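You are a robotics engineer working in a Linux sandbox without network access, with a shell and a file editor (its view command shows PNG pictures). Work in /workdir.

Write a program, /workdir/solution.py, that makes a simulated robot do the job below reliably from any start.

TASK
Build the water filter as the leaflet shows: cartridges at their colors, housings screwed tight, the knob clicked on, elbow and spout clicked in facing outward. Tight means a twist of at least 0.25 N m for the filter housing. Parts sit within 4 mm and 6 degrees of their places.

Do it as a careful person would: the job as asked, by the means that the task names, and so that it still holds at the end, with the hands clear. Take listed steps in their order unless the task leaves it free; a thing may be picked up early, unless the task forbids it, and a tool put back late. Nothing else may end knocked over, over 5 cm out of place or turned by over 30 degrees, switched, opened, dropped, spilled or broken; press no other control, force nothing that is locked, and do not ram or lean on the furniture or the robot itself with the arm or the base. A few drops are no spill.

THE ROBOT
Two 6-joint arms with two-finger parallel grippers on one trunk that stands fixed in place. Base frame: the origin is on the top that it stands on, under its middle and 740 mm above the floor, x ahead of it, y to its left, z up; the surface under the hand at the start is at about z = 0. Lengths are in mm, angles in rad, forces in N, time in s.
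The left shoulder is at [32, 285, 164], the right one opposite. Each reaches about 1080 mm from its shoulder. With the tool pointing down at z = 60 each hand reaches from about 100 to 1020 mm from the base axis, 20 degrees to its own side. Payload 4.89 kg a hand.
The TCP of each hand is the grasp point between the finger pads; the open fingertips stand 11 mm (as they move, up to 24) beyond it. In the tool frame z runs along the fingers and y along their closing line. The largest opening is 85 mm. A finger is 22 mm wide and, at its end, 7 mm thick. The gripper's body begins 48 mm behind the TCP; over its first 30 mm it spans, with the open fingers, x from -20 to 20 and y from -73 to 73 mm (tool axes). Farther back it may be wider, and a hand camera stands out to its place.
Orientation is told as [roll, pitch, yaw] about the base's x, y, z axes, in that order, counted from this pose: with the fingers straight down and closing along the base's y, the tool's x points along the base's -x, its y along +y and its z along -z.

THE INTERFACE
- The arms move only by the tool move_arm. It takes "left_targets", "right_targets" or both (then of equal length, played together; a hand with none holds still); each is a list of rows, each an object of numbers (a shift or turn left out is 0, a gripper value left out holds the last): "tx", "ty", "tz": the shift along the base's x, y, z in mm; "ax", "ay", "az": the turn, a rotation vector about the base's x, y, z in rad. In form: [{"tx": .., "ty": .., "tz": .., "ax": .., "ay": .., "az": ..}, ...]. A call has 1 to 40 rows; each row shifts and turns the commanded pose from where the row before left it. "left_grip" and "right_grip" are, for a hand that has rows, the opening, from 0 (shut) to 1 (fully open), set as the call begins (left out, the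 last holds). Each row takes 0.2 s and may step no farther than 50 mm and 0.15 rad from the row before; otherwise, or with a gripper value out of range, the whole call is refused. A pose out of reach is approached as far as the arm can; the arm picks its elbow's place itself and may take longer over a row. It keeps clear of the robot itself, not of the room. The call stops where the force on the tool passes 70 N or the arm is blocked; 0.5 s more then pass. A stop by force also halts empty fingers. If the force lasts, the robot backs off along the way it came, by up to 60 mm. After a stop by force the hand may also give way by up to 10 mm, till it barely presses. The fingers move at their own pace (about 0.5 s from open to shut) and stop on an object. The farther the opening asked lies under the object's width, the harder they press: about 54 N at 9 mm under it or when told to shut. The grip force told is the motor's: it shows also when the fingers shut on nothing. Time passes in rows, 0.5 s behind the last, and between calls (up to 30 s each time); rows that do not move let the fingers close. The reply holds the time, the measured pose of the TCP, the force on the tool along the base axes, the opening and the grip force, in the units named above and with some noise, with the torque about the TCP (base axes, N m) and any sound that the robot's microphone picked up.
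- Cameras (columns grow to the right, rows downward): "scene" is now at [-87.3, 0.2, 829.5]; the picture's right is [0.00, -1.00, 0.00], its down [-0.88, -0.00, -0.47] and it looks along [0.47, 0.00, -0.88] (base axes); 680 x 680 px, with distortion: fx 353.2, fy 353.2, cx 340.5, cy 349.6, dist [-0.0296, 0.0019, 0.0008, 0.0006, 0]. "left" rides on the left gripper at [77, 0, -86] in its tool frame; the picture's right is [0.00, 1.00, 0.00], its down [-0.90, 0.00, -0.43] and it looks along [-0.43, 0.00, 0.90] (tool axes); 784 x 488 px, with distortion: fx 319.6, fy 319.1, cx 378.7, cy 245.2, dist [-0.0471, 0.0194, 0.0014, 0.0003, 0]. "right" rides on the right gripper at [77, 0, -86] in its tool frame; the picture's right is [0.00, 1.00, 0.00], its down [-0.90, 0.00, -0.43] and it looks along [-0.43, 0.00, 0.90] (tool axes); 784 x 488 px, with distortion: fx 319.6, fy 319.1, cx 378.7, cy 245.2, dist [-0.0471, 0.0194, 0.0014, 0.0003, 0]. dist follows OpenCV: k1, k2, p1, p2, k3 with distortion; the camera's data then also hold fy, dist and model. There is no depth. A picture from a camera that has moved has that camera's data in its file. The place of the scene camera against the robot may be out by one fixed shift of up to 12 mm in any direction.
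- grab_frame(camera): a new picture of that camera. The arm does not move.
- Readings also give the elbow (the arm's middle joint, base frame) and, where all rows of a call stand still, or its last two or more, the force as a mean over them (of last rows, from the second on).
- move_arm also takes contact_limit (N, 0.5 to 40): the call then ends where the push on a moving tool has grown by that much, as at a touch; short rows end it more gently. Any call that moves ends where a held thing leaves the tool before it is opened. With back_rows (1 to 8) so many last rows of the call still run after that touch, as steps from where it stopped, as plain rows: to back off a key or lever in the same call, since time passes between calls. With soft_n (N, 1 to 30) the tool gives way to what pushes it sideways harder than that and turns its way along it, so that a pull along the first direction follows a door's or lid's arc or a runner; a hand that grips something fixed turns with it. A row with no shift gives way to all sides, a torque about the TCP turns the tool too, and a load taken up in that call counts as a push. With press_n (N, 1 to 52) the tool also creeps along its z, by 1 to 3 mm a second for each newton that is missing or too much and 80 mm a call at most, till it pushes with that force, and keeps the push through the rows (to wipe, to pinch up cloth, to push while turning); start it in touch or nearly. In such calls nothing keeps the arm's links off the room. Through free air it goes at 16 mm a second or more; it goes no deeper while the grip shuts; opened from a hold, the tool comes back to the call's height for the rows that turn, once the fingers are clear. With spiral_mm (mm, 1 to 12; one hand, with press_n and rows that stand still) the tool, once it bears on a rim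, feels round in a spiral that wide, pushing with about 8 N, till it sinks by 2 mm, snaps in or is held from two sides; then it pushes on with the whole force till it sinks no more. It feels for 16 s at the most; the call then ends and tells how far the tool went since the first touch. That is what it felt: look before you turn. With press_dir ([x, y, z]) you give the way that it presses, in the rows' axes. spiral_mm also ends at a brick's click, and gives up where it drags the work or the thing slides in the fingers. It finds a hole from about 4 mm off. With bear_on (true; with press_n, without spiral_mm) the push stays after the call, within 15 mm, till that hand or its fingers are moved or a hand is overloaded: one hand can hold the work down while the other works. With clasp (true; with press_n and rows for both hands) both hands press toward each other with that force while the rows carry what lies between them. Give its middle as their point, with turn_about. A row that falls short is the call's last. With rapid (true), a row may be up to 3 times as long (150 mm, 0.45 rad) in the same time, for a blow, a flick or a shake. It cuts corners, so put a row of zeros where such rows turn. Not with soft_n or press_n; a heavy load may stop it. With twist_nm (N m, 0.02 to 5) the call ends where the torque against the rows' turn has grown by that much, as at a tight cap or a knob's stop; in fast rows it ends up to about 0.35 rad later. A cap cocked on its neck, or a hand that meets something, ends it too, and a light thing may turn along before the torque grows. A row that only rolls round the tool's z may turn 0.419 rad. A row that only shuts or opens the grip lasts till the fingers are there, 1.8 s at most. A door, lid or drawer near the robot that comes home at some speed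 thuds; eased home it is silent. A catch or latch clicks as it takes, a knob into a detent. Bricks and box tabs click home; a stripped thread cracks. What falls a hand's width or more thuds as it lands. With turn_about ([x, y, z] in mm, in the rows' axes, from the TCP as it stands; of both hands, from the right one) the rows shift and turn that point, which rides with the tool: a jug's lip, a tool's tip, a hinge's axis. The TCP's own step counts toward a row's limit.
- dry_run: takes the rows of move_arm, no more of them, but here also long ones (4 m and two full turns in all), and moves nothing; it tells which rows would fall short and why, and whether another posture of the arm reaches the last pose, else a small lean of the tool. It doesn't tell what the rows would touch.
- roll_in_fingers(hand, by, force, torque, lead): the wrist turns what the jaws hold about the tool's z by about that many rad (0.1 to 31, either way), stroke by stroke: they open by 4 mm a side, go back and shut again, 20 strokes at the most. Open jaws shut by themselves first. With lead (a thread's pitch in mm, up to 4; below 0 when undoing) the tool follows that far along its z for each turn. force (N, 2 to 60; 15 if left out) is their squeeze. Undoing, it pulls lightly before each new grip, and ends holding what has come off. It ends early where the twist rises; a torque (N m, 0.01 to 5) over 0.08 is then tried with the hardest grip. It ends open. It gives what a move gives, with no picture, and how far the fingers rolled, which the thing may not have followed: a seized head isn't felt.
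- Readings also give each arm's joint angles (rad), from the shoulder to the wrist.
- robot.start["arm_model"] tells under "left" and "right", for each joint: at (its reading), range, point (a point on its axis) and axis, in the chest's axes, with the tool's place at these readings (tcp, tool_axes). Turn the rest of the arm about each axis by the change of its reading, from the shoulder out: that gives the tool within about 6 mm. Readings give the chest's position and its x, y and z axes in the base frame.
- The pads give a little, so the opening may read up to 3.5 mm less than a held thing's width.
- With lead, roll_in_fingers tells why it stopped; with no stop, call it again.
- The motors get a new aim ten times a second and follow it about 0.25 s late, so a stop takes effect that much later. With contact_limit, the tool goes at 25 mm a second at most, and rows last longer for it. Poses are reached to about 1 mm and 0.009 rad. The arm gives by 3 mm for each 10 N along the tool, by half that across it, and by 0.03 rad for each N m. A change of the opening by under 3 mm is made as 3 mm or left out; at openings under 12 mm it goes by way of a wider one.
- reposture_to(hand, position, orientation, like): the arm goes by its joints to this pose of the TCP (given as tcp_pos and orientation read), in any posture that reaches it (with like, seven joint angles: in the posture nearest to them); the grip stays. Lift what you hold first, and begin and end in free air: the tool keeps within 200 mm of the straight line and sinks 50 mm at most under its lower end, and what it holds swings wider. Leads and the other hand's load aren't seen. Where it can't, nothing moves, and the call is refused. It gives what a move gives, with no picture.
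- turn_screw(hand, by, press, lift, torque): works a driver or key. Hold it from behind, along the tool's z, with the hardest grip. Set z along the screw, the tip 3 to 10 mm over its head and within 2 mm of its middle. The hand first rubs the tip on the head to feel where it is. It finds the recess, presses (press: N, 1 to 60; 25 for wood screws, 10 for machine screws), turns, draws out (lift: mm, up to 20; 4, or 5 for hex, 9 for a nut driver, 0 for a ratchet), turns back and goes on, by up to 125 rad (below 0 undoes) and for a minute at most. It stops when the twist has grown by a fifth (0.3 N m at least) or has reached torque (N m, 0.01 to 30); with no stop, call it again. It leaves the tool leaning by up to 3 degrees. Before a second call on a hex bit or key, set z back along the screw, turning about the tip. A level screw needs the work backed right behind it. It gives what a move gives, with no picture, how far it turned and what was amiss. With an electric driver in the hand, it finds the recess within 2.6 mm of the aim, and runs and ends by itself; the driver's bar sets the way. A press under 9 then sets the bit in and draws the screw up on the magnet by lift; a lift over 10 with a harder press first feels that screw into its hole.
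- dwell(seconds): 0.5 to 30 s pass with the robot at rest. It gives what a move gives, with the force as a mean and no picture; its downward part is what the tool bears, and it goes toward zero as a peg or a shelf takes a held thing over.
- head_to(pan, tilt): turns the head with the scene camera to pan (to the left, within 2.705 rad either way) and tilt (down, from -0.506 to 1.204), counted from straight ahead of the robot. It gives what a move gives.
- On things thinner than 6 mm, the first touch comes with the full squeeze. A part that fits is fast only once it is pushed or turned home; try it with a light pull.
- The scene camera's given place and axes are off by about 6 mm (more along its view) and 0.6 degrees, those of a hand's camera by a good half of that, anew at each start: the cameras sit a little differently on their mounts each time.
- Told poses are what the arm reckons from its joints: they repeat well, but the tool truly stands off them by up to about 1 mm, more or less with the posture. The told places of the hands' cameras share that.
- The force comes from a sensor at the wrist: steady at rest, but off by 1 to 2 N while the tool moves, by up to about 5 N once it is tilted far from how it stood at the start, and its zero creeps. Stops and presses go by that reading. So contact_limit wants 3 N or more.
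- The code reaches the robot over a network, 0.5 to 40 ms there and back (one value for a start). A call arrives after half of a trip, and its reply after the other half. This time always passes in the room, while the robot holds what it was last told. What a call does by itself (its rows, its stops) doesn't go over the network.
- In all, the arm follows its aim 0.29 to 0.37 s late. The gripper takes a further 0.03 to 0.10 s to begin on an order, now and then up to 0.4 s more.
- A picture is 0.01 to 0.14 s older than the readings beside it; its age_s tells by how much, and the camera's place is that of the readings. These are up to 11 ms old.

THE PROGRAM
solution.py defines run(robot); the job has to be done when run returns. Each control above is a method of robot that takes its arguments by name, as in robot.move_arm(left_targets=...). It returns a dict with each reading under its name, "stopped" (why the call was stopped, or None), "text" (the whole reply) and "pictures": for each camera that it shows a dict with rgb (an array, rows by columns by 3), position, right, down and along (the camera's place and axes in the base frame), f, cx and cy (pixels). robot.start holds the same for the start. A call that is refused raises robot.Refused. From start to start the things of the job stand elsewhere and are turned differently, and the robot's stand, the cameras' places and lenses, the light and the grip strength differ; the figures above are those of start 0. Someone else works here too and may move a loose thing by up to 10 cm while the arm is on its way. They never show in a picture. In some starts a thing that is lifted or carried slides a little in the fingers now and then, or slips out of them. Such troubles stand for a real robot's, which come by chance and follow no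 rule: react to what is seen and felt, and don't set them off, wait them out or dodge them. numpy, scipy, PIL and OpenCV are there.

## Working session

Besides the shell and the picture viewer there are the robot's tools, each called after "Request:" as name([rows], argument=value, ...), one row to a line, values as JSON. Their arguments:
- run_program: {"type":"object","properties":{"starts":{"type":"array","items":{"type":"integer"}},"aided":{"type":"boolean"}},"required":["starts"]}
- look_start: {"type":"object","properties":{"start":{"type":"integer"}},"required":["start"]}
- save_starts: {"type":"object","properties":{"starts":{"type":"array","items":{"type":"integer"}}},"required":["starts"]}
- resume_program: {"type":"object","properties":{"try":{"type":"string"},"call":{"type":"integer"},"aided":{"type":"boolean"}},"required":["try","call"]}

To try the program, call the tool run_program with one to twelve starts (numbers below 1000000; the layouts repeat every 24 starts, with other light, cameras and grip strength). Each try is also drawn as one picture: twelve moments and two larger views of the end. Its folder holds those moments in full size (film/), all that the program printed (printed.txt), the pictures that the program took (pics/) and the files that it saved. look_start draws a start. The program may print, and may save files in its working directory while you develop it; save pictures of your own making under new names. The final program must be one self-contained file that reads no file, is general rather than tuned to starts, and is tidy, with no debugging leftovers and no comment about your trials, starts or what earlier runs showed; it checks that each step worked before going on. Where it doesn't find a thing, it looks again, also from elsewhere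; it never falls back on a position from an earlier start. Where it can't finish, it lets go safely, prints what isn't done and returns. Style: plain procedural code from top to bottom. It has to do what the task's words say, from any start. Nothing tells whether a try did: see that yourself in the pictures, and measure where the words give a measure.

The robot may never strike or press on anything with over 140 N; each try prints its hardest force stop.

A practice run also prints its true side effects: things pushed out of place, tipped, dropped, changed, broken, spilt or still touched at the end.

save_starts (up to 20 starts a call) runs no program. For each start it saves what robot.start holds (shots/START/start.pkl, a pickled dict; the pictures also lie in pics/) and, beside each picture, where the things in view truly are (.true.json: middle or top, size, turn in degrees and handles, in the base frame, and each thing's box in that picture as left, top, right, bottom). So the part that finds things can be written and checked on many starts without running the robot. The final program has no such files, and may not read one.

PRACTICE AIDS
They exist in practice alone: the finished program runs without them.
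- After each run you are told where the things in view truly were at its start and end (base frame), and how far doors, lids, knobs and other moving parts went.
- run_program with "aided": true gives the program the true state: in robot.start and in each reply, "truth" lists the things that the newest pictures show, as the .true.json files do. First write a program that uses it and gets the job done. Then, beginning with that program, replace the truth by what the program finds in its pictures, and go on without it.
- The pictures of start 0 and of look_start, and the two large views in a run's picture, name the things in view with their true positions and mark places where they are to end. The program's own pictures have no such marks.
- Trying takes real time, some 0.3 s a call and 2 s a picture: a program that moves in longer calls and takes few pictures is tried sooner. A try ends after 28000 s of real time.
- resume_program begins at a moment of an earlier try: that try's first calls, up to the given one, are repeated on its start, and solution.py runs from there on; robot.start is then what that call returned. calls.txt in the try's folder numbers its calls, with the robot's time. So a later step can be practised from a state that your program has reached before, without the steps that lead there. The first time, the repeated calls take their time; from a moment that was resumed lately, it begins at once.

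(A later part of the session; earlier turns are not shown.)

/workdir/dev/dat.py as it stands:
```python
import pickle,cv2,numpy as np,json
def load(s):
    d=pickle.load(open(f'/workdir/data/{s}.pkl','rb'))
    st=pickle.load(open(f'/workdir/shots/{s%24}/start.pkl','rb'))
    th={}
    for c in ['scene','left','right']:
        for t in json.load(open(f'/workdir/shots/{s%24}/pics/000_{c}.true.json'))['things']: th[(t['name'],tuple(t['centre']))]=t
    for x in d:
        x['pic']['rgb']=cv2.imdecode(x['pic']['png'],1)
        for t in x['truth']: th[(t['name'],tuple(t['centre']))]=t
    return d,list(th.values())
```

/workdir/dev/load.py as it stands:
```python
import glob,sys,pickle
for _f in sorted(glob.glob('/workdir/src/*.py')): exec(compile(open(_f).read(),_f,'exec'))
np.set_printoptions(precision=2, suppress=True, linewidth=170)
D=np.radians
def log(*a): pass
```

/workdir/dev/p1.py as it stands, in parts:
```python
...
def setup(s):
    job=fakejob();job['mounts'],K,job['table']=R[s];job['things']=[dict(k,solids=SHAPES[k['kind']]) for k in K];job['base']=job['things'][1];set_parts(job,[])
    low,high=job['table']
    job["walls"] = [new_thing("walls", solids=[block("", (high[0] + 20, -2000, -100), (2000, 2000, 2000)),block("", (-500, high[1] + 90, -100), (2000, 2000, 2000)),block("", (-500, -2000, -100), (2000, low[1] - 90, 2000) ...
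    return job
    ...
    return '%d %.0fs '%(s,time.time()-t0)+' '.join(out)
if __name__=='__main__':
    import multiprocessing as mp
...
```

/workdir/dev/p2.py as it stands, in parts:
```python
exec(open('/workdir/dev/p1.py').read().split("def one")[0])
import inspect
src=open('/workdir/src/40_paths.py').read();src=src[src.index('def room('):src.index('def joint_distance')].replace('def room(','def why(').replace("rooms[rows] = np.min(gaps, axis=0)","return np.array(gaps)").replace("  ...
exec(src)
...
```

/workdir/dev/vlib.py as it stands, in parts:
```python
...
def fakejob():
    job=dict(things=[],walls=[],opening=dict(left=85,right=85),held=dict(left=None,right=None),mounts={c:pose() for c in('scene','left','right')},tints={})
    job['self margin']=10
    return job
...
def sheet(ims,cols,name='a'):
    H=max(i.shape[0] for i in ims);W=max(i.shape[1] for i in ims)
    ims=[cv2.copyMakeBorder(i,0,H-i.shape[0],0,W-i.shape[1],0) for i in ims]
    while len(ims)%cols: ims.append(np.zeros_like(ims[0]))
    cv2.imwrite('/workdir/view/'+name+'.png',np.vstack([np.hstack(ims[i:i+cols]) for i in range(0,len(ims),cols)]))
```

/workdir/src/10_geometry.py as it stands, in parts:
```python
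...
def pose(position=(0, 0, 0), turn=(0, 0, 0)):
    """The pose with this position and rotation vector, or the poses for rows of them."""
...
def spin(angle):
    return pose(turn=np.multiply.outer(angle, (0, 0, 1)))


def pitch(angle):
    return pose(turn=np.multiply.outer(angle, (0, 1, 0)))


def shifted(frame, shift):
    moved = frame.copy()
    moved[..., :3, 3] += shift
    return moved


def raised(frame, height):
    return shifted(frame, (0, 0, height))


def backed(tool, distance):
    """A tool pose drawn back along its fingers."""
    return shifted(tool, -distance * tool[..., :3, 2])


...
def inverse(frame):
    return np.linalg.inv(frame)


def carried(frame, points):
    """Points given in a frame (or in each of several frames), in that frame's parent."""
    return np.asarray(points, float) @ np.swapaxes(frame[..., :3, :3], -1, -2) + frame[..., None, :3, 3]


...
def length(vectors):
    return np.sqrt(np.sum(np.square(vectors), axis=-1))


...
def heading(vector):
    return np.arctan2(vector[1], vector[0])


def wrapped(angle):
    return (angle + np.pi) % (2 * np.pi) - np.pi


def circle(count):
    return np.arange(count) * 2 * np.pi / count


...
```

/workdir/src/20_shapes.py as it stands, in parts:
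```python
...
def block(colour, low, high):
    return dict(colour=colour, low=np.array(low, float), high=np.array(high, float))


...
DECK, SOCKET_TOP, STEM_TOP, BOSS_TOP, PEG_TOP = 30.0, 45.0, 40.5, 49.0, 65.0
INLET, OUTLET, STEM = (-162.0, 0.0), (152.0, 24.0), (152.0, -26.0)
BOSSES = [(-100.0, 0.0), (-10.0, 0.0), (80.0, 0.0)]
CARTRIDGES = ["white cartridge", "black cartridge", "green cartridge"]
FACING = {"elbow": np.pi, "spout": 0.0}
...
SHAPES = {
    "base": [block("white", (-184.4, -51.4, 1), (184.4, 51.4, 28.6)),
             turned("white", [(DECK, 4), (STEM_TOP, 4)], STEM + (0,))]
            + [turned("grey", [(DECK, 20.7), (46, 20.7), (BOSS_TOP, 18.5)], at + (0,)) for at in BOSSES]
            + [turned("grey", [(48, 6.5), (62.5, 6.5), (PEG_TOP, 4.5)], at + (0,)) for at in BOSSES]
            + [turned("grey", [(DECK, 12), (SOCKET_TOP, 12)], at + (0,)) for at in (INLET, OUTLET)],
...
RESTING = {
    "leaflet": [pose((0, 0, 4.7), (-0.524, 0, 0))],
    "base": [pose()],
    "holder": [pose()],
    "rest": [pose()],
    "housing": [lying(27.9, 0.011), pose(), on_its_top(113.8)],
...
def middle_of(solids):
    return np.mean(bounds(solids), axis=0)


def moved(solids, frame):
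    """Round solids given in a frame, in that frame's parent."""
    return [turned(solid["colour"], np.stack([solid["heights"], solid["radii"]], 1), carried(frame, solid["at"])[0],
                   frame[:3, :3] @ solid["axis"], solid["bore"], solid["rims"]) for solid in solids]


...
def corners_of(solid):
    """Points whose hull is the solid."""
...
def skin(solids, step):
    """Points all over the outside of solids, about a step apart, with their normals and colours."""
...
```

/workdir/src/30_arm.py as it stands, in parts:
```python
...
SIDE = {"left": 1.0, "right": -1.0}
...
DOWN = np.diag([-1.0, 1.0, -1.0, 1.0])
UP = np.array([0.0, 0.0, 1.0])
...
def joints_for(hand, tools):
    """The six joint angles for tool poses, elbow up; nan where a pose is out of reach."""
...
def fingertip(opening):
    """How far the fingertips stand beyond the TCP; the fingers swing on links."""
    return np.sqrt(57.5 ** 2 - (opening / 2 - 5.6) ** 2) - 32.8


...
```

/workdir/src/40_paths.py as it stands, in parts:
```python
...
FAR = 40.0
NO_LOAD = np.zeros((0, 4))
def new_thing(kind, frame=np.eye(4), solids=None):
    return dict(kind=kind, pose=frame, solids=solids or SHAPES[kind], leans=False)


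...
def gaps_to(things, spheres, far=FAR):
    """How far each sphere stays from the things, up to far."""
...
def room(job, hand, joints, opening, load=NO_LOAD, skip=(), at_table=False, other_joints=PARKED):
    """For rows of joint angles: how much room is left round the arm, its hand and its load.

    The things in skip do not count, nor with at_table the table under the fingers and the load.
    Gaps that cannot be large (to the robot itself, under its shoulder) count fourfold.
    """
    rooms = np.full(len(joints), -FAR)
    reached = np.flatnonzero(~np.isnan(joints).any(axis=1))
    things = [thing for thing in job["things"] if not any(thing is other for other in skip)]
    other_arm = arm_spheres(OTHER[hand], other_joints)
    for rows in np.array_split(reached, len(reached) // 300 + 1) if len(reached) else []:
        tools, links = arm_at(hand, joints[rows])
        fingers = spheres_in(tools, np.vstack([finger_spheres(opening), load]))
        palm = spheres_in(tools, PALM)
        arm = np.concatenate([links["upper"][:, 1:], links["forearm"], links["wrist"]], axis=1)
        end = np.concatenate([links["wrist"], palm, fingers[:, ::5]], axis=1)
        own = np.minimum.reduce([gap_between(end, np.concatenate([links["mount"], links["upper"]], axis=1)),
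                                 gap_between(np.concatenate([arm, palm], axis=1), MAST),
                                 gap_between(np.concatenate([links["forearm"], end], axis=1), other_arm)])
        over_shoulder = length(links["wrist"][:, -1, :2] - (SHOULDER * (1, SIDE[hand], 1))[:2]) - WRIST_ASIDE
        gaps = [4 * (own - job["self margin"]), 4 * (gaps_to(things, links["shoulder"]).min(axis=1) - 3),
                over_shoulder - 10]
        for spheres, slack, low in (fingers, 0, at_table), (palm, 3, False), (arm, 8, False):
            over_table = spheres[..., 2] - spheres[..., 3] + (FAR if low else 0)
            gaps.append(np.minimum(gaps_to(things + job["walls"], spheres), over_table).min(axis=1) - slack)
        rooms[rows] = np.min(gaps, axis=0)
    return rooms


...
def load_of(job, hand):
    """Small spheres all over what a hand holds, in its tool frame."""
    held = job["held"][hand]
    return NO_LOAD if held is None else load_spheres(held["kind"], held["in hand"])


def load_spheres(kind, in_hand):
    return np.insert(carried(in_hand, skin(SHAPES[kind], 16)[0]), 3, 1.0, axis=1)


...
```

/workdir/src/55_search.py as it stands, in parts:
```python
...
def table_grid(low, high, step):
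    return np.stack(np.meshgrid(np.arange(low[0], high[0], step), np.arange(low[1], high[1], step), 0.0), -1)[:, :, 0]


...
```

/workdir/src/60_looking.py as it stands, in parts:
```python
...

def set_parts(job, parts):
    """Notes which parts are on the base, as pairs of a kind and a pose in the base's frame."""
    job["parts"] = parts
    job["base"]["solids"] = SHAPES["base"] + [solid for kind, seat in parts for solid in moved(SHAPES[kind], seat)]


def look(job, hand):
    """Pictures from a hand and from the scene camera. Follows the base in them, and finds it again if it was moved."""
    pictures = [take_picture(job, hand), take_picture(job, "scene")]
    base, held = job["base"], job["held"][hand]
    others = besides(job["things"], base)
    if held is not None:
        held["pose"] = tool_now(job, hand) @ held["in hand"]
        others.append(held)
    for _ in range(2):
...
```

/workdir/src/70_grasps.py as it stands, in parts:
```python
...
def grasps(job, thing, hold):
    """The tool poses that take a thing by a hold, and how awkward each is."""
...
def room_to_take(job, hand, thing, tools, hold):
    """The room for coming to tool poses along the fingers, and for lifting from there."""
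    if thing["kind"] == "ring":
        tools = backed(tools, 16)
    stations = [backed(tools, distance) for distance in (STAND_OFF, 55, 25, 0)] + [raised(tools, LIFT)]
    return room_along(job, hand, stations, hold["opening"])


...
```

```bash
cd /workdir; cat > dev/top.py <<'E'
exec(open('/workdir/dev/p1.py').read().split("def one")[0])
BGR=dict(white=(255,255,255),grey=(150,150,150),black=(30,30,30),metal=(200,200,160),paper=(220,220,240),blue=(255,120,40),clear=(255,200,160),green=(60,180,60),wood=(80,160,220),red=(40,40,220))
def top(job,c,half=150,sc=1.3,title='',extra=None):
    n=int(2*half*sc);im=np.full((n,n,3),(90,110,90),np.uint8)
    def px(P): return np.c_[(c[1]-P[:,1]+half)*sc,(c[0]-P[:,0]+half)*sc]
    for t in sorted(job['things'],key=lambda t:{'prop':0,'leaflet':9}.get(t['kind'],1)):
        for s in t['solids']:
            P=carried(t['pose'],corners_of(s));h=cv2.convexHull((px(P)*16).astype(np.int32))
            if t['kind'] in('leaflet','prop'): cv2.polylines(im,[h],True,(0,255,255),1,cv2.LINE_AA,4)
            else: cv2.fillConvexPoly(im,h,BGR[s['colour']],cv2.LINE_AA,4);cv2.polylines(im,[h],True,(0,0,0),1,cv2.LINE_AA,4)
    if extra is not None:
        for u,r in zip(px(extra),extra[:,3]): cv2.circle(im,tuple((u*16).astype(int).tolist()),int(r*sc*16),(255,0,255),1,cv2.LINE_AA,4)
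    cv2.putText(im,title,(4,16),0,.55,(0,255,255),1)
    return im
if __name__=='__main__':
    ims=[]
    for s,k in [(1,'spout'),(6,'spout'),(9,'spout'),(10,'spout'),(14,'spout'),(16,'spout'),(21,'spout'),(11,'elbow'),(12,'elbow'),(19,'elbow'),(5,'housing'),(6,'housing')]:
        job=setup(s);H=GRIPS[k]
        t=min((t for t in job['things'] if t['kind']==k),key=lambda t:max(room_to_take(job,h,t,grasps(job,t,H)[0],H).max() for h in SIDE))
        ims.append(top(job,carried(t['pose'],middle_of(t['solids']))[0],title='%d %s %s'%(s,k,t['pose'][:2,3].round())))
    sheet(ims,4,'a')
E
OMP_NUM_THREADS=1 python3 dev/top.py
```

```text
(no output)
```

View /workdir/view/a.png

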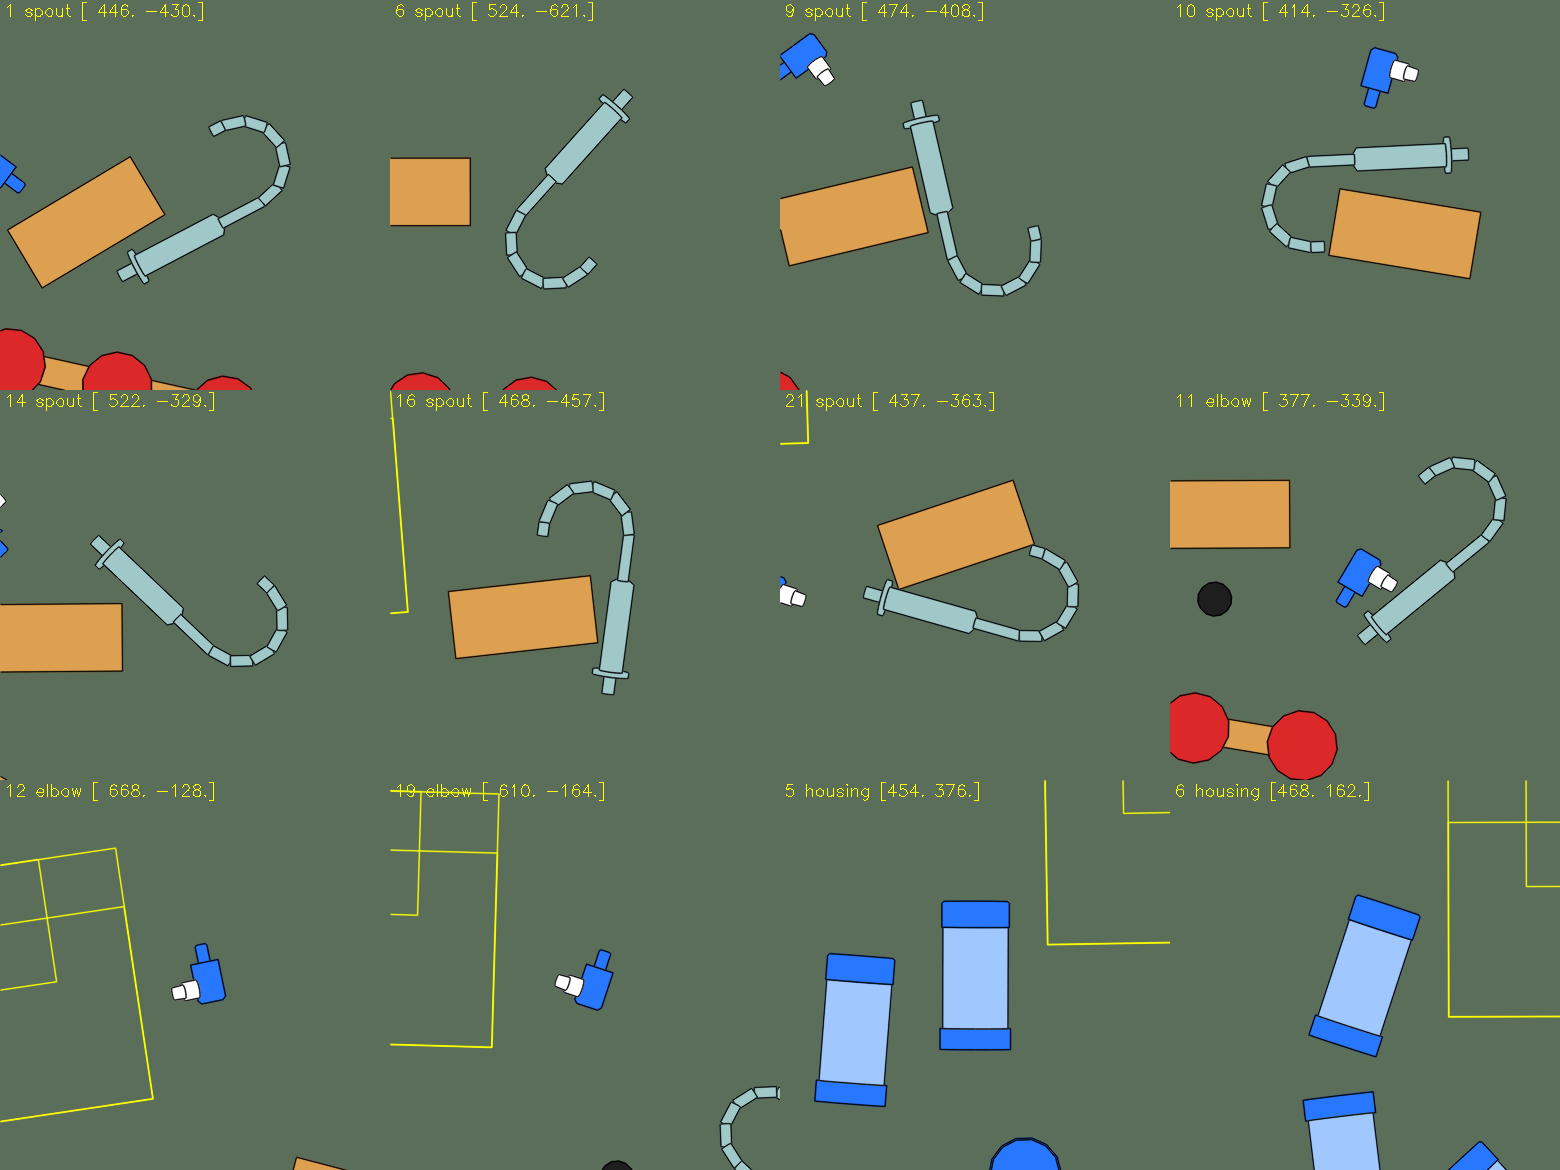

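```bash
cd /workdir; cat > src/70_grasps.py <<'E'


# ---------------------------------------------------------------- choosing how to take a part and where to put it

def new_hold(point, width, leans=(0,), turns=None, tilt=0.0, cost=0.0, gap=18.0, squeeze=11.0):
    """A way to hold a part: the point of it between the pads, and its width there.

    The tool leans from the part's axis (tilted for a piece that lies across it) and stands round it by
    the given angles, by any if there are none. The fingers open by the gap and shut by the squeeze.
    """
    return dict(frame=pose(point) @ pitch(tilt), width=width, leans=leans, turns=turns, cost=cost,
                opening=width + gap, shut=max(width - squeeze, 0))


LEANS = (0, 0.35, 0.6, 0.8, 1.0, 1.2, 1.4, 1.57, 1.8, 2.05, 2.35)
SQUARE = (np.pi / 2, -np.pi / 2)
# The holds by which parts are brought to the base.
GRIPS = {"elbow": [new_hold((8.8, 0, 33), 40, LEANS[2:], SQUARE)],
         "ring": [new_hold((0, 0, 2.5), 7.3, (0, 0.17, -0.17, 0.27, -0.27, 0.37, -0.37), gap=12.7)],
         "housing": [new_hold((0, 0, 102), 53.6, LEANS)],
         "knob": [new_hold((0, 0, 16.5), 26.8, LEANS)],
         "spout": [new_hold((0, 0, 55), 16.8, LEANS[3:]), new_hold((0, 0, 72), 16.8, LEANS[3:], cost=1)]}
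GRIPS.update({kind: [new_hold((0, 0, 76), 36.4, LEANS, squeeze=9)] for kind in CARTRIDGES})
# Further holds that will do to move a part out of a tight spot.
SPARE_GRIPS = {"elbow": [new_hold((0, 0, 22.5), 45, LEANS[3:], SQUARE, np.pi / 2, 1, gap=14),
                         new_hold((0, 0, 13), 22, LEANS[6:9], SQUARE, cost=2, gap=14)],
               "housing": [new_hold((0, 0, height), 51.6, LEANS[3:], cost=1) for height in (38, 70)],
               "spout": [new_hold((0, 0, 34), 16.8, LEANS[5:], cost=1, gap=12),
                         new_hold((0, 0, 108), 8, LEANS[5:], cost=2, gap=14),
                         new_hold((33, 0, 156), 8, LEANS[5:], SQUARE, np.pi / 2, 3, gap=14)]}
SPARE_GRIPS.update({kind: [new_hold((0, 0, 45), 35.8, LEANS[3:], cost=1, squeeze=9)] for kind in CARTRIDGES})
# The heights over the table at which a part's foot first meets the base or what is on it, is let go, and ends.
SEATS = {"elbow": (SOCKET_TOP, 35.5, 32), "ring": (PEG_TOP, 60.8, DECK), "housing": (140, 44.5, 35),
         "knob": (STEM_TOP, 32.5, DECK), "spout": (SOCKET_TOP, 35.5, 32)}
SEATS.update({kind: (PEG_TOP, 50, 50) for kind in CARTRIDGES})
RING_WALL, PAD_HALF, PAD_DEPTH = 24.4, 11.0, 13.0
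HOVER, STAND_OFF, LIFT = 8.0, 90.0, 35.0
LEAST_ROOM, GOOD_ROOM = 2.0, 7.0


def grasps(job, thing, hold):
    """The tool poses that take a thing by a hold, and how awkward each is."""
    frame, tip = thing["pose"] @ hold["frame"], fingertip(hold["width"])
    turns = circle(16) - heading(frame[:3, 0]) if hold["turns"] is None else hold["turns"]
    if abs(frame[2, 2]) < 0.7:
        upward = heading(frame[2, :3])
        turns = [upward for turn in turns if abs(wrapped(turn - upward)) < 0.35][:1]
    # A ring overhangs its rest, and is pinched where it lies on it.
    for rest in job["things"]:
        if (thing["kind"], rest["kind"]) == ("ring", "rest") and frame[2, 3] > 11.5 and not thing["leans"]:
            turns = heading(rest["pose"][:3, 1]) - heading(frame[:3, 0]) + circle(2)
    turn, lean, flip = np.array(list(itertools.product(turns, hold["leans"], circle(2)))).reshape(-1, 3).T
    if not len(turn):
        return np.zeros((0, 4, 4)), turn
    if thing["kind"] == "ring":
        # Its wall is pinched by the very tips; by their lower end if the tool leans.
        leaning = frame @ spin(turn) @ pose((0, RING_WALL, 0)) @ pitch(lean) @ pose(np.outer(np.sign(lean), (-7.5, 0, 0)))
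        return backed(leaning @ DOWN @ spin(flip), tip - 1.5), 40 * np.abs(lean)

    # A thin part is held near the pads' lower corner, which has to stay over the table.
    tools, height = frame @ spin(turn) @ pitch(lean) @ DOWN @ spin(flip), frame[2, 3] - 1.5
    across, along = np.abs(tools[:, 2, 0]) + 1e-6, np.abs(tools[:, 2, 2]) + 1e-6
    inset = np.minimum(height / 2 / across, PAD_HALF)
    depth = np.minimum((height - inset * across) / along, PAD_DEPTH)
    tools = tools @ pose(np.c_[(PAD_HALF - inset) * np.sign(tools[:, 2, 0]), 0 * depth, depth - tip])
    costs = hold["cost"] + 6 * (1 + tools[:, 2, 2]) + 2.5 * ((flip == 0) & (lean > 0.5))
    return tools[tools[:, 2, 2] < -0.33], costs[tools[:, 2, 2] < -0.33]


def room_along(job, hand, stations, opening, load=NO_LOAD, skip=()):
    """The least room on short ways. Each station holds one tool pose for each way."""
    joints = joints_for(hand, np.stack(stations, axis=1))
    smooth = np.all(np.abs(np.diff(joints, axis=1)) < 1.2, axis=(1, 2))
    rooms = np.full(len(joints), -FAR)
    each = room(job, hand, joints[smooth].reshape(-1, 6), opening, load, skip, at_table=True)
    rooms[smooth] = each.reshape(-1, len(stations)).min(axis=1)
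    return rooms


def room_to_take(job, hand, thing, tools, hold):
    """The room for coming to tool poses along the fingers, and for lifting from there."""
    if thing["kind"] == "ring":
        tools = backed(tools, 16)
    stations = [backed(tools, distance) for distance in (STAND_OFF, 55, 25, 0)]
    return np.minimum(room_along(job, hand, stations, hold["opening"]),
                      room_along(job, hand, [tools, raised(tools, LIFT)], hold["width"], skip=[thing]))


def merit_of(rooms, costs):
    return np.where(rooms < LEAST_ROOM, -np.inf, np.minimum(rooms, GOOD_ROOM) + 0.05 * rooms - costs)


def seats_at(job, kind, site):
    """Where a part may be let go at a site on the base: its poses, their costs, and from how high it is lowered."""
    first_touch, height, _ = SEATS[kind]
    turns = wrapped(circle(24))
    costs = np.zeros(len(turns))
    if kind in FACING:
        turns, costs = turns + FACING[kind], 0.8 * np.abs(turns)
    return dict(poses=job["base"]["pose"] @ pose(site + (height,)) @ spin(turns), costs=costs,
                rise=first_touch + HOVER - height)


def place_merits(job, hand, held, places):
    """How good each of the places is for a part that lies so in the hand."""
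    tools, opening = places["poses"] @ inverse(held["in hand"]), held["hold"]["opening"]
    load = load_spheres(held)
    # Only what stands out from a part's axis could meet its neighbours; a ring is let go close beside the peg.
    outer = load[length(carried(inverse(held["in hand"]), load[:, :3])[:, :2]) > 30]
    skip = [job["base"]] if held["kind"] == "ring" else []
    rooms = room_along(job, hand, [tools], opening, outer, skip)
    fit = (rooms >= LEAST_ROOM) & (tools[:, 2, 2] < 0.1)
    leaving = [backed(tools[fit], distance) for distance in (0, 30, 60, STAND_OFF)]
    coming = [raised(tools[fit], places["rise"] + height) for height in (0, LIFT)]
    rooms[~fit] = -FAR
    rooms[fit] = np.minimum.reduce([rooms[fit], room_along(job, hand, leaving, opening, skip=skip),
                                    room_along(job, hand, coming, held["hold"]["width"], load, skip) + 4])
    return merit_of(rooms, places["costs"] + 6 * (1 + tools[:, 2, 2]))


def picks_of(job, things, holds):
    """All ways to take one of the things by one of the holds, the best first."""
    picks = []
    for hand, thing, hold in itertools.product(SIDE, things, holds):
        tools, costs = grasps(job, thing, hold)
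        merits = merit_of(room_to_take(job, hand, thing, tools, hold), costs - SIDE[hand] * thing["pose"][1, 3] / 400)
        picks += [dict(merit=merit, hand=hand, thing=thing, hold=hold, tool=tool)
                  for merit, tool in zip(merits, tools) if merit > -np.inf]
    return sorted(picks, key=lambda pick: -pick["merit"])


def as_held(pick):
    return dict(pick["thing"], hold=pick["hold"], **{"in hand": inverse(pick["tool"]) @ pick["thing"]["pose"]})


def plan_move(job, picks, places, weighed):
    """The best of the picks for bringing its part to one of the places, and the merit of both; or None.

    The merits of the places are kept in weighed, for parts that lie alike in the hand.
    """
    best, plan = -np.inf, None
    for pick in picks:
        if pick["merit"] + GOOD_ROOM + 1.5 < best:
            break
        held = as_held(pick)
        lie = held["in hand"][:3]
        alike = pick["hand"], *lie[:, 2].round(1), *lie[:, 3].round(-1), *lie[:, 0].round(1) * places["turn matters"]
        if alike not in weighed:
            weighed[alike] = place_merits(job, pick["hand"], held, places).max()
        if pick["merit"] + weighed[alike] > best:
            best, plan = pick["merit"] + weighed[alike], pick
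    return best, plan


def free_places(job, kind):
    """Poses in which a part could rest on clear spots of the table."""
    spots = table_grid((200, -440), (560, 441), 20).reshape(-1, 3)
    clearance = gaps_to(job["things"], np.insert(spots + 15 * UP, 3, 0, axis=1), far=130.0)
    merits, poses = clearance - 0.08 * length(spots - (380, 0, 0)), []
    for _ in range(3):
        spot = spots[np.argmax(merits)]
        merits[length(spots - spot) < 150] = -np.inf
        for way in RESTING[kind][-1:] if kind == "ring" else RESTING[kind][:2]:
            centred = shifted(way, carried(way, middle_of(SHAPES[kind]))[0] * (-1, -1, 0))
            poses += list(pose(spot) @ spin(circle(8)) @ centred)
    return dict(poses=np.array(poses), costs=np.zeros(len(poses)), rise=20.0)
E
python3 - <<'E'
import re
p='/workdir/src/40_paths.py';s=open(p).read()
s=s.replace('''            over_table = spheres[..., 2] - spheres[..., 3] + (FAR if low else 0)
''','''            over_table = spheres[..., 2] - spheres[..., 3]
            over_table[low & (over_table > -2.5)] = FAR
''')
s=s.replace("The things in skip do not count, nor with at_table the table under the fingers and the load.","The things in skip do not count, and with at_table the fingers and the load may come down to the table.")
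s=s.replace('''load_spheres(held["kind"], held["in hand"])''','load_spheres(held)')
s=s.replace('''def load_spheres(kind, in_hand):
    return np.insert(carried(in_hand, skin(SHAPES[kind], 16)[0]), 3, 1.0, axis=1)''','''def load_spheres(held):
    return np.insert(carried(held["in hand"], skin(held["solids"], 16)[0]), 3, 1.0, axis=1)''')
open(p,'w').write(s)
E
grep -n "print\|def " dev/xlib.py | head -40; ls; sed -n 1,200p dev/xlib.py | grep -n "heard\|press_n" 
```

```text
2:np.set_printoptions(precision=2, suppress=True, linewidth=170)
5:def note(r):
9:def tool(h):
11:def qs(h): return np.delete(S['r'][h+'_joint angles'],2)
12:def rows(h,Ts):
17:def rep(h,tag,T=None):
20:    print(tag,'t',r['t'],c[:3,3],'' if T is None else ('err',c[:3,3]-T[:3,3],np.degrees(turn_between(T,c))),'F',r[h+'_force'],'M',r[h+'_torque'],'w',r[h+'_gripper_width'],r[h+'_finger_force'],(r['stopped'] or '')[:160],extra or '')
21:def follow(h,Ts,tag='',grip=None,**kw):
30:def lin(h,T,tag='',step=30,turn=.1,**kw): return follow(h,line(tool(h),T,step,turn),tag,**kw)
31:def jgo(h,T,tag='',**kw):
38:def grip(h,w,tag='grip'):
41:def fine(h,T,tag='fine'):
47:def snap(cam,name):
51:def tr(name):
53:        if name in t['name']: print('   truth',t['name'],t['centre'],'yaw',t['yaw'],'tilt',t['tilt'],t['foot_top_z'])
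54:def press(h,tag,n=3,**kw):
56:def begin(robot):
58:def frame(x,z,p):
60:def topdown(p,yaw): return pose(p,(0,0,yaw))@DOWN
61:def watch(h,target,dist,yaw,pit):
64:def lying(p,head,slope,roll): return pose(p,(0,0,D(head)))@pitch(D(90+slope))@spin(D(roll))
66:def site(xy,z): return carried(BASE0,[xy+(z,)])[0]
67:def tiltgrasp(P,zc,alpha,w,low=1.5,back=0.0,xoff=0.0):
75:def back(T,d): return shifted(T,-d*T[:3,2])
77:def park(h): return jgo(h,arm_at(h,PARK)[0][0],'park '+h)
data
dev
pics
runs
shots
solution.py
src
start0
view
```

```bash
cd /workdir; python3 - <<'E'
p='/workdir/src/70_grasps.py';s=open(p).read()
a=s.index('def plan_move(');
s=s[:a]+'''def plan_move(job, picks, places):
    """The best of the picks for bringing its part to one of the places (or None), and the merit of both.

    The places keep their merits, for parts that lie alike in the hand.
    """
    best, plan, weighed = -np.inf, None, places.setdefault("weighed", {})
    for pick in picks:
        if pick["merit"] + BEST_MERIT < best:
            break
        held = as_held(pick)
        lie = held["in hand"][:3]
        alike = pick["hand"], *lie[:, 2].round(1), *lie[:, 3].round(-1), *lie[:, 0].round(1) * (held["kind"] in FACING)
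        if alike not in weighed:
            weighed[alike] = place_merits(job, pick["hand"], held, places).max()
        if pick["merit"] + weighed[alike] > best:
            best, plan = pick["merit"] + weighed[alike], pick
    return plan, best


def free_places(job, kind):
    """Poses in which a part could rest on clear spots of the table."""
    spots = table_grid((200, -440), (560, 441), 20).reshape(-1, 3)
    clearance = gaps_to(job["things"], np.insert(spots + 15 * UP, 3, 0, axis=1), far=130.0)
    merits, poses = clearance - 0.08 * length(spots - (380, 0, 0)), []
    for _ in range(3):
        spot = spots[np.argmax(merits)]
        merits[length(spots - spot) < 150] = -np.inf
        for way in RESTING[kind][-1:] if kind == "ring" else RESTING[kind][:2]:
            centred = shifted(way, carried(way, middle_of(SHAPES[kind]))[0] * (-1, -1, 0))
            poses += list(pose(spot) @ spin(circle(8)) @ centred)
    return dict(poses=np.array(poses), costs=np.zeros(len(poses)), rise=20.0)


def plan_shift(job, later, things, seats, least_merit):
    """A pick of one of the things (or None), and places on the table that suit its way to the seats better.

    The job as it will be when the part's turn comes is given as later.
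    """
    kind = things[0]["kind"]
    picks = picks_of(job, things, GRIPS[kind] + SPARE_GRIPS.get(kind, []))
    places = free_places(job, kind)
    merits = np.array([plan_move(later, picks_of(later, [new_thing(kind, place)], GRIPS[kind]), seats)[1]
                       for place in places["poses"]])
    places["costs"] = np.where(merits > least_merit, 3 * BEST_MERIT - merits, np.inf)
    return plan_move(job, picks, places)[0], places
'''
s=s.replace('LEAST_ROOM, GOOD_ROOM = 2.0, 7.0','LEAST_ROOM, GOOD_ROOM, BEST_MERIT, FAIR_MERIT = 2.0, 7.0, 8.6, 7.0')
open(p,'w').write(s)
p='/workdir/src/60_looking.py';s=open(p).read()
s=s.replace('''def set_parts(job, parts):
    """Notes which parts are on the base, as pairs of a kind and a pose in the base's frame."""
    job["parts"] = parts
    job["base"]["solids"] = SHAPES["base"] + [solid for kind, seat in parts for solid in moved(SHAPES[kind], seat)]
''','''def set_parts(job, parts):
    """Notes which parts are on the base, as pairs of a kind and a pose in the base's frame."""
    job["parts"] = parts
    job["base"]["solids"] = SHAPES["base"] + [solid for kind, seat in parts for solid in moved(SHAPES[kind], seat)]


def with_parts(job, parts, gone=()):
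    """A copy of the job in which these parts are on the base and some loose things are gone."""
    base = dict(job["base"])
    others = [thing for thing in job["things"] if not any(thing is other for other in (job["base"], *gone))]
    copy = dict(job, base=base, things=others + [base])
    set_parts(copy, parts)
    return copy
''')
open(p,'w').write(s)
E
cat > dev/p1.py <<'E'
exec(open('/workdir/dev/vlib.py').read())
R=pickle.load(open('/workdir/data/found.pkl','rb'))
def setup(s):
    job=fakejob();job['mounts'],K,job['table']=R[s];job['things']=[dict(k,solids=SHAPES[k['kind']]) for k in K];job['base']=job['things'][1];set_parts(job,[])
    low,high=job['table']
    job["walls"] = [new_thing("walls", solids=[block("", (high[0] + 20, -2000, -100), (2000, 2000, 2000)),block("", (-500, high[1] + 90, -100), (2000, 2000, 2000)),block("", (-500, -2000, -100), (2000, low[1] - 90, 2000))])]
    return job
SEQ=[('elbow',INLET)]+[('ring',b) for b in BOSSES]+list(zip(CARTRIDGES,BOSSES))+[('housing',b) for b in BOSSES]+[('knob',STEM),('spout',OUTLET)]
def one(s):
    job=setup(s);out=[];t0=time.time();parts=[];gone=[]
    def desc(p):
        ih=as_held(p)['in hand'];return '%s%d%s'%(p['hand'][0].upper(),round(np.degrees(np.arccos(np.clip(-ih[2,2],-1,1)))),'t' if ih[0,2]>.1 else '')
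    for k,site in SEQ:
        later=with_parts(job,parts,gone)
        th=[t for t in later['things'] if t['kind']==k];seats=seats_at(later,k,site);pick,m=plan_move(later,picks_of(later,th,GRIPS[k]),seats)
        if m<FAIR_MERIT:
            p2,pl=plan_shift(job,later,th,seats,m+3)
            if p2 is None: out.append('**%s %.0f NOSHIFT(%d)**'%(k[:3],m,np.isfinite(pl['costs']).sum()));pick=pick or dict(thing=th[0])
            else:
                ms=place_merits(job,p2['hand'],as_held(p2),pl);i=np.argmax(ms);pick=p2
                out.append('[%s %.0f->%.0f %s h%s pm%.0f]'%(k[:3],m,3*BEST_MERIT-pl['costs'][i],desc(p2),p2['hold']['frame'][:3,3].round().astype(int).tolist()[2],p2['merit']));p2['thing']['pose']=pl['poses'][i]
        elif m<11: out.append('%s%s/%.0f'%(k[:2],desc(pick),m))
        gone.append(pick['thing']);parts=parts+[(k,pose(site+(SEATS[k][2],))@spin(FACING.get(k,0)))]
    return '%d %.0fs '%(s,time.time()-t0)+' '.join(out)
if __name__=='__main__':
    import multiprocessing as mp
    with mp.Pool(2) as pool:
        for txt in pool.imap(one,list(map(int,sys.argv[1:])) or range(24)): print(txt,flush=True)
E
time OMP_NUM_THREADS=1 python3 dev/p1.py
```

```text
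0 25s elL46/11 [hou -inf->13 L103 h102 pm8] [hou -inf->13 R103 h102 pm6] [spo -inf->10 R80 h34 pm5]
1 7s [elb -inf->12 R90 h33 pm8] hoL80t/8 spR80/8
2 8s [elb 5->14 R80 h33 pm6] spR69/10
3 11s [hou -inf->14 L90 h102 pm8]
4 26s [rin 4->18 L15 h2 pm-4] hoL80/11 [spo -inf->13 R90 h55 pm9]
5 21s [hou -inf->14 L90 h102 pm9] [hou -inf->14 L69 h70 pm7] spR69/8
6 22s [elb -inf->13 R90 h33 pm8] riR10t/11 [hou -inf->14 L90 h38 pm7] [spo -inf->14 R80t h55 pm6]
7 11s elR69t/7 riR10t/11 [hou 6->13 L80 h70 pm7]
8 4s riL10/9 riL10/8
9 13s [spo -inf->13 R95 h156 pm3]
10 13s [spo -inf->13 R90 h34 pm5]
11 15s [elb -inf->13 R90 h22 pm7] [spo -inf->12 R90 h55 pm8]
12 17s [elb -inf->13 R90 h22 pm6] [spo 5->12 R90 h55 pm8]
13 22s [hou 3->14 L80 h102 pm8] [spo 4->10 R103 h55 pm9]
14 8s [elb -inf->13 R90 h33 pm8] hoL80/11 spR57/9
15 5s elL57/9
16 16s [hou -inf->13 L103 h102 pm8] [spo -inf->12 R90 h108 pm6]
17 4s elR57/9
18 5s 
19 14s [elb -inf->13 R103 h33 pm8] hoL80/11 [spo 1->13 R90 h108 pm6]
20 11s hoL90t/8 [spo -inf->13 R90 h55 pm8]
21 14s [rin 7->17 R15 h2 pm-2] hoR69/10 spR46/10
22 18s [elb 5->13 R90 h22 pm7] hoL90t/7 [spo -inf->13 R90 h55 pm9]
23 17s [elb 2->13 R90 h33 pm8] hoL80/11 [spo -inf->12 R90 h55 pm8]
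real	2m48.267s
user	5m15.876s
sys	0m8.288s
```

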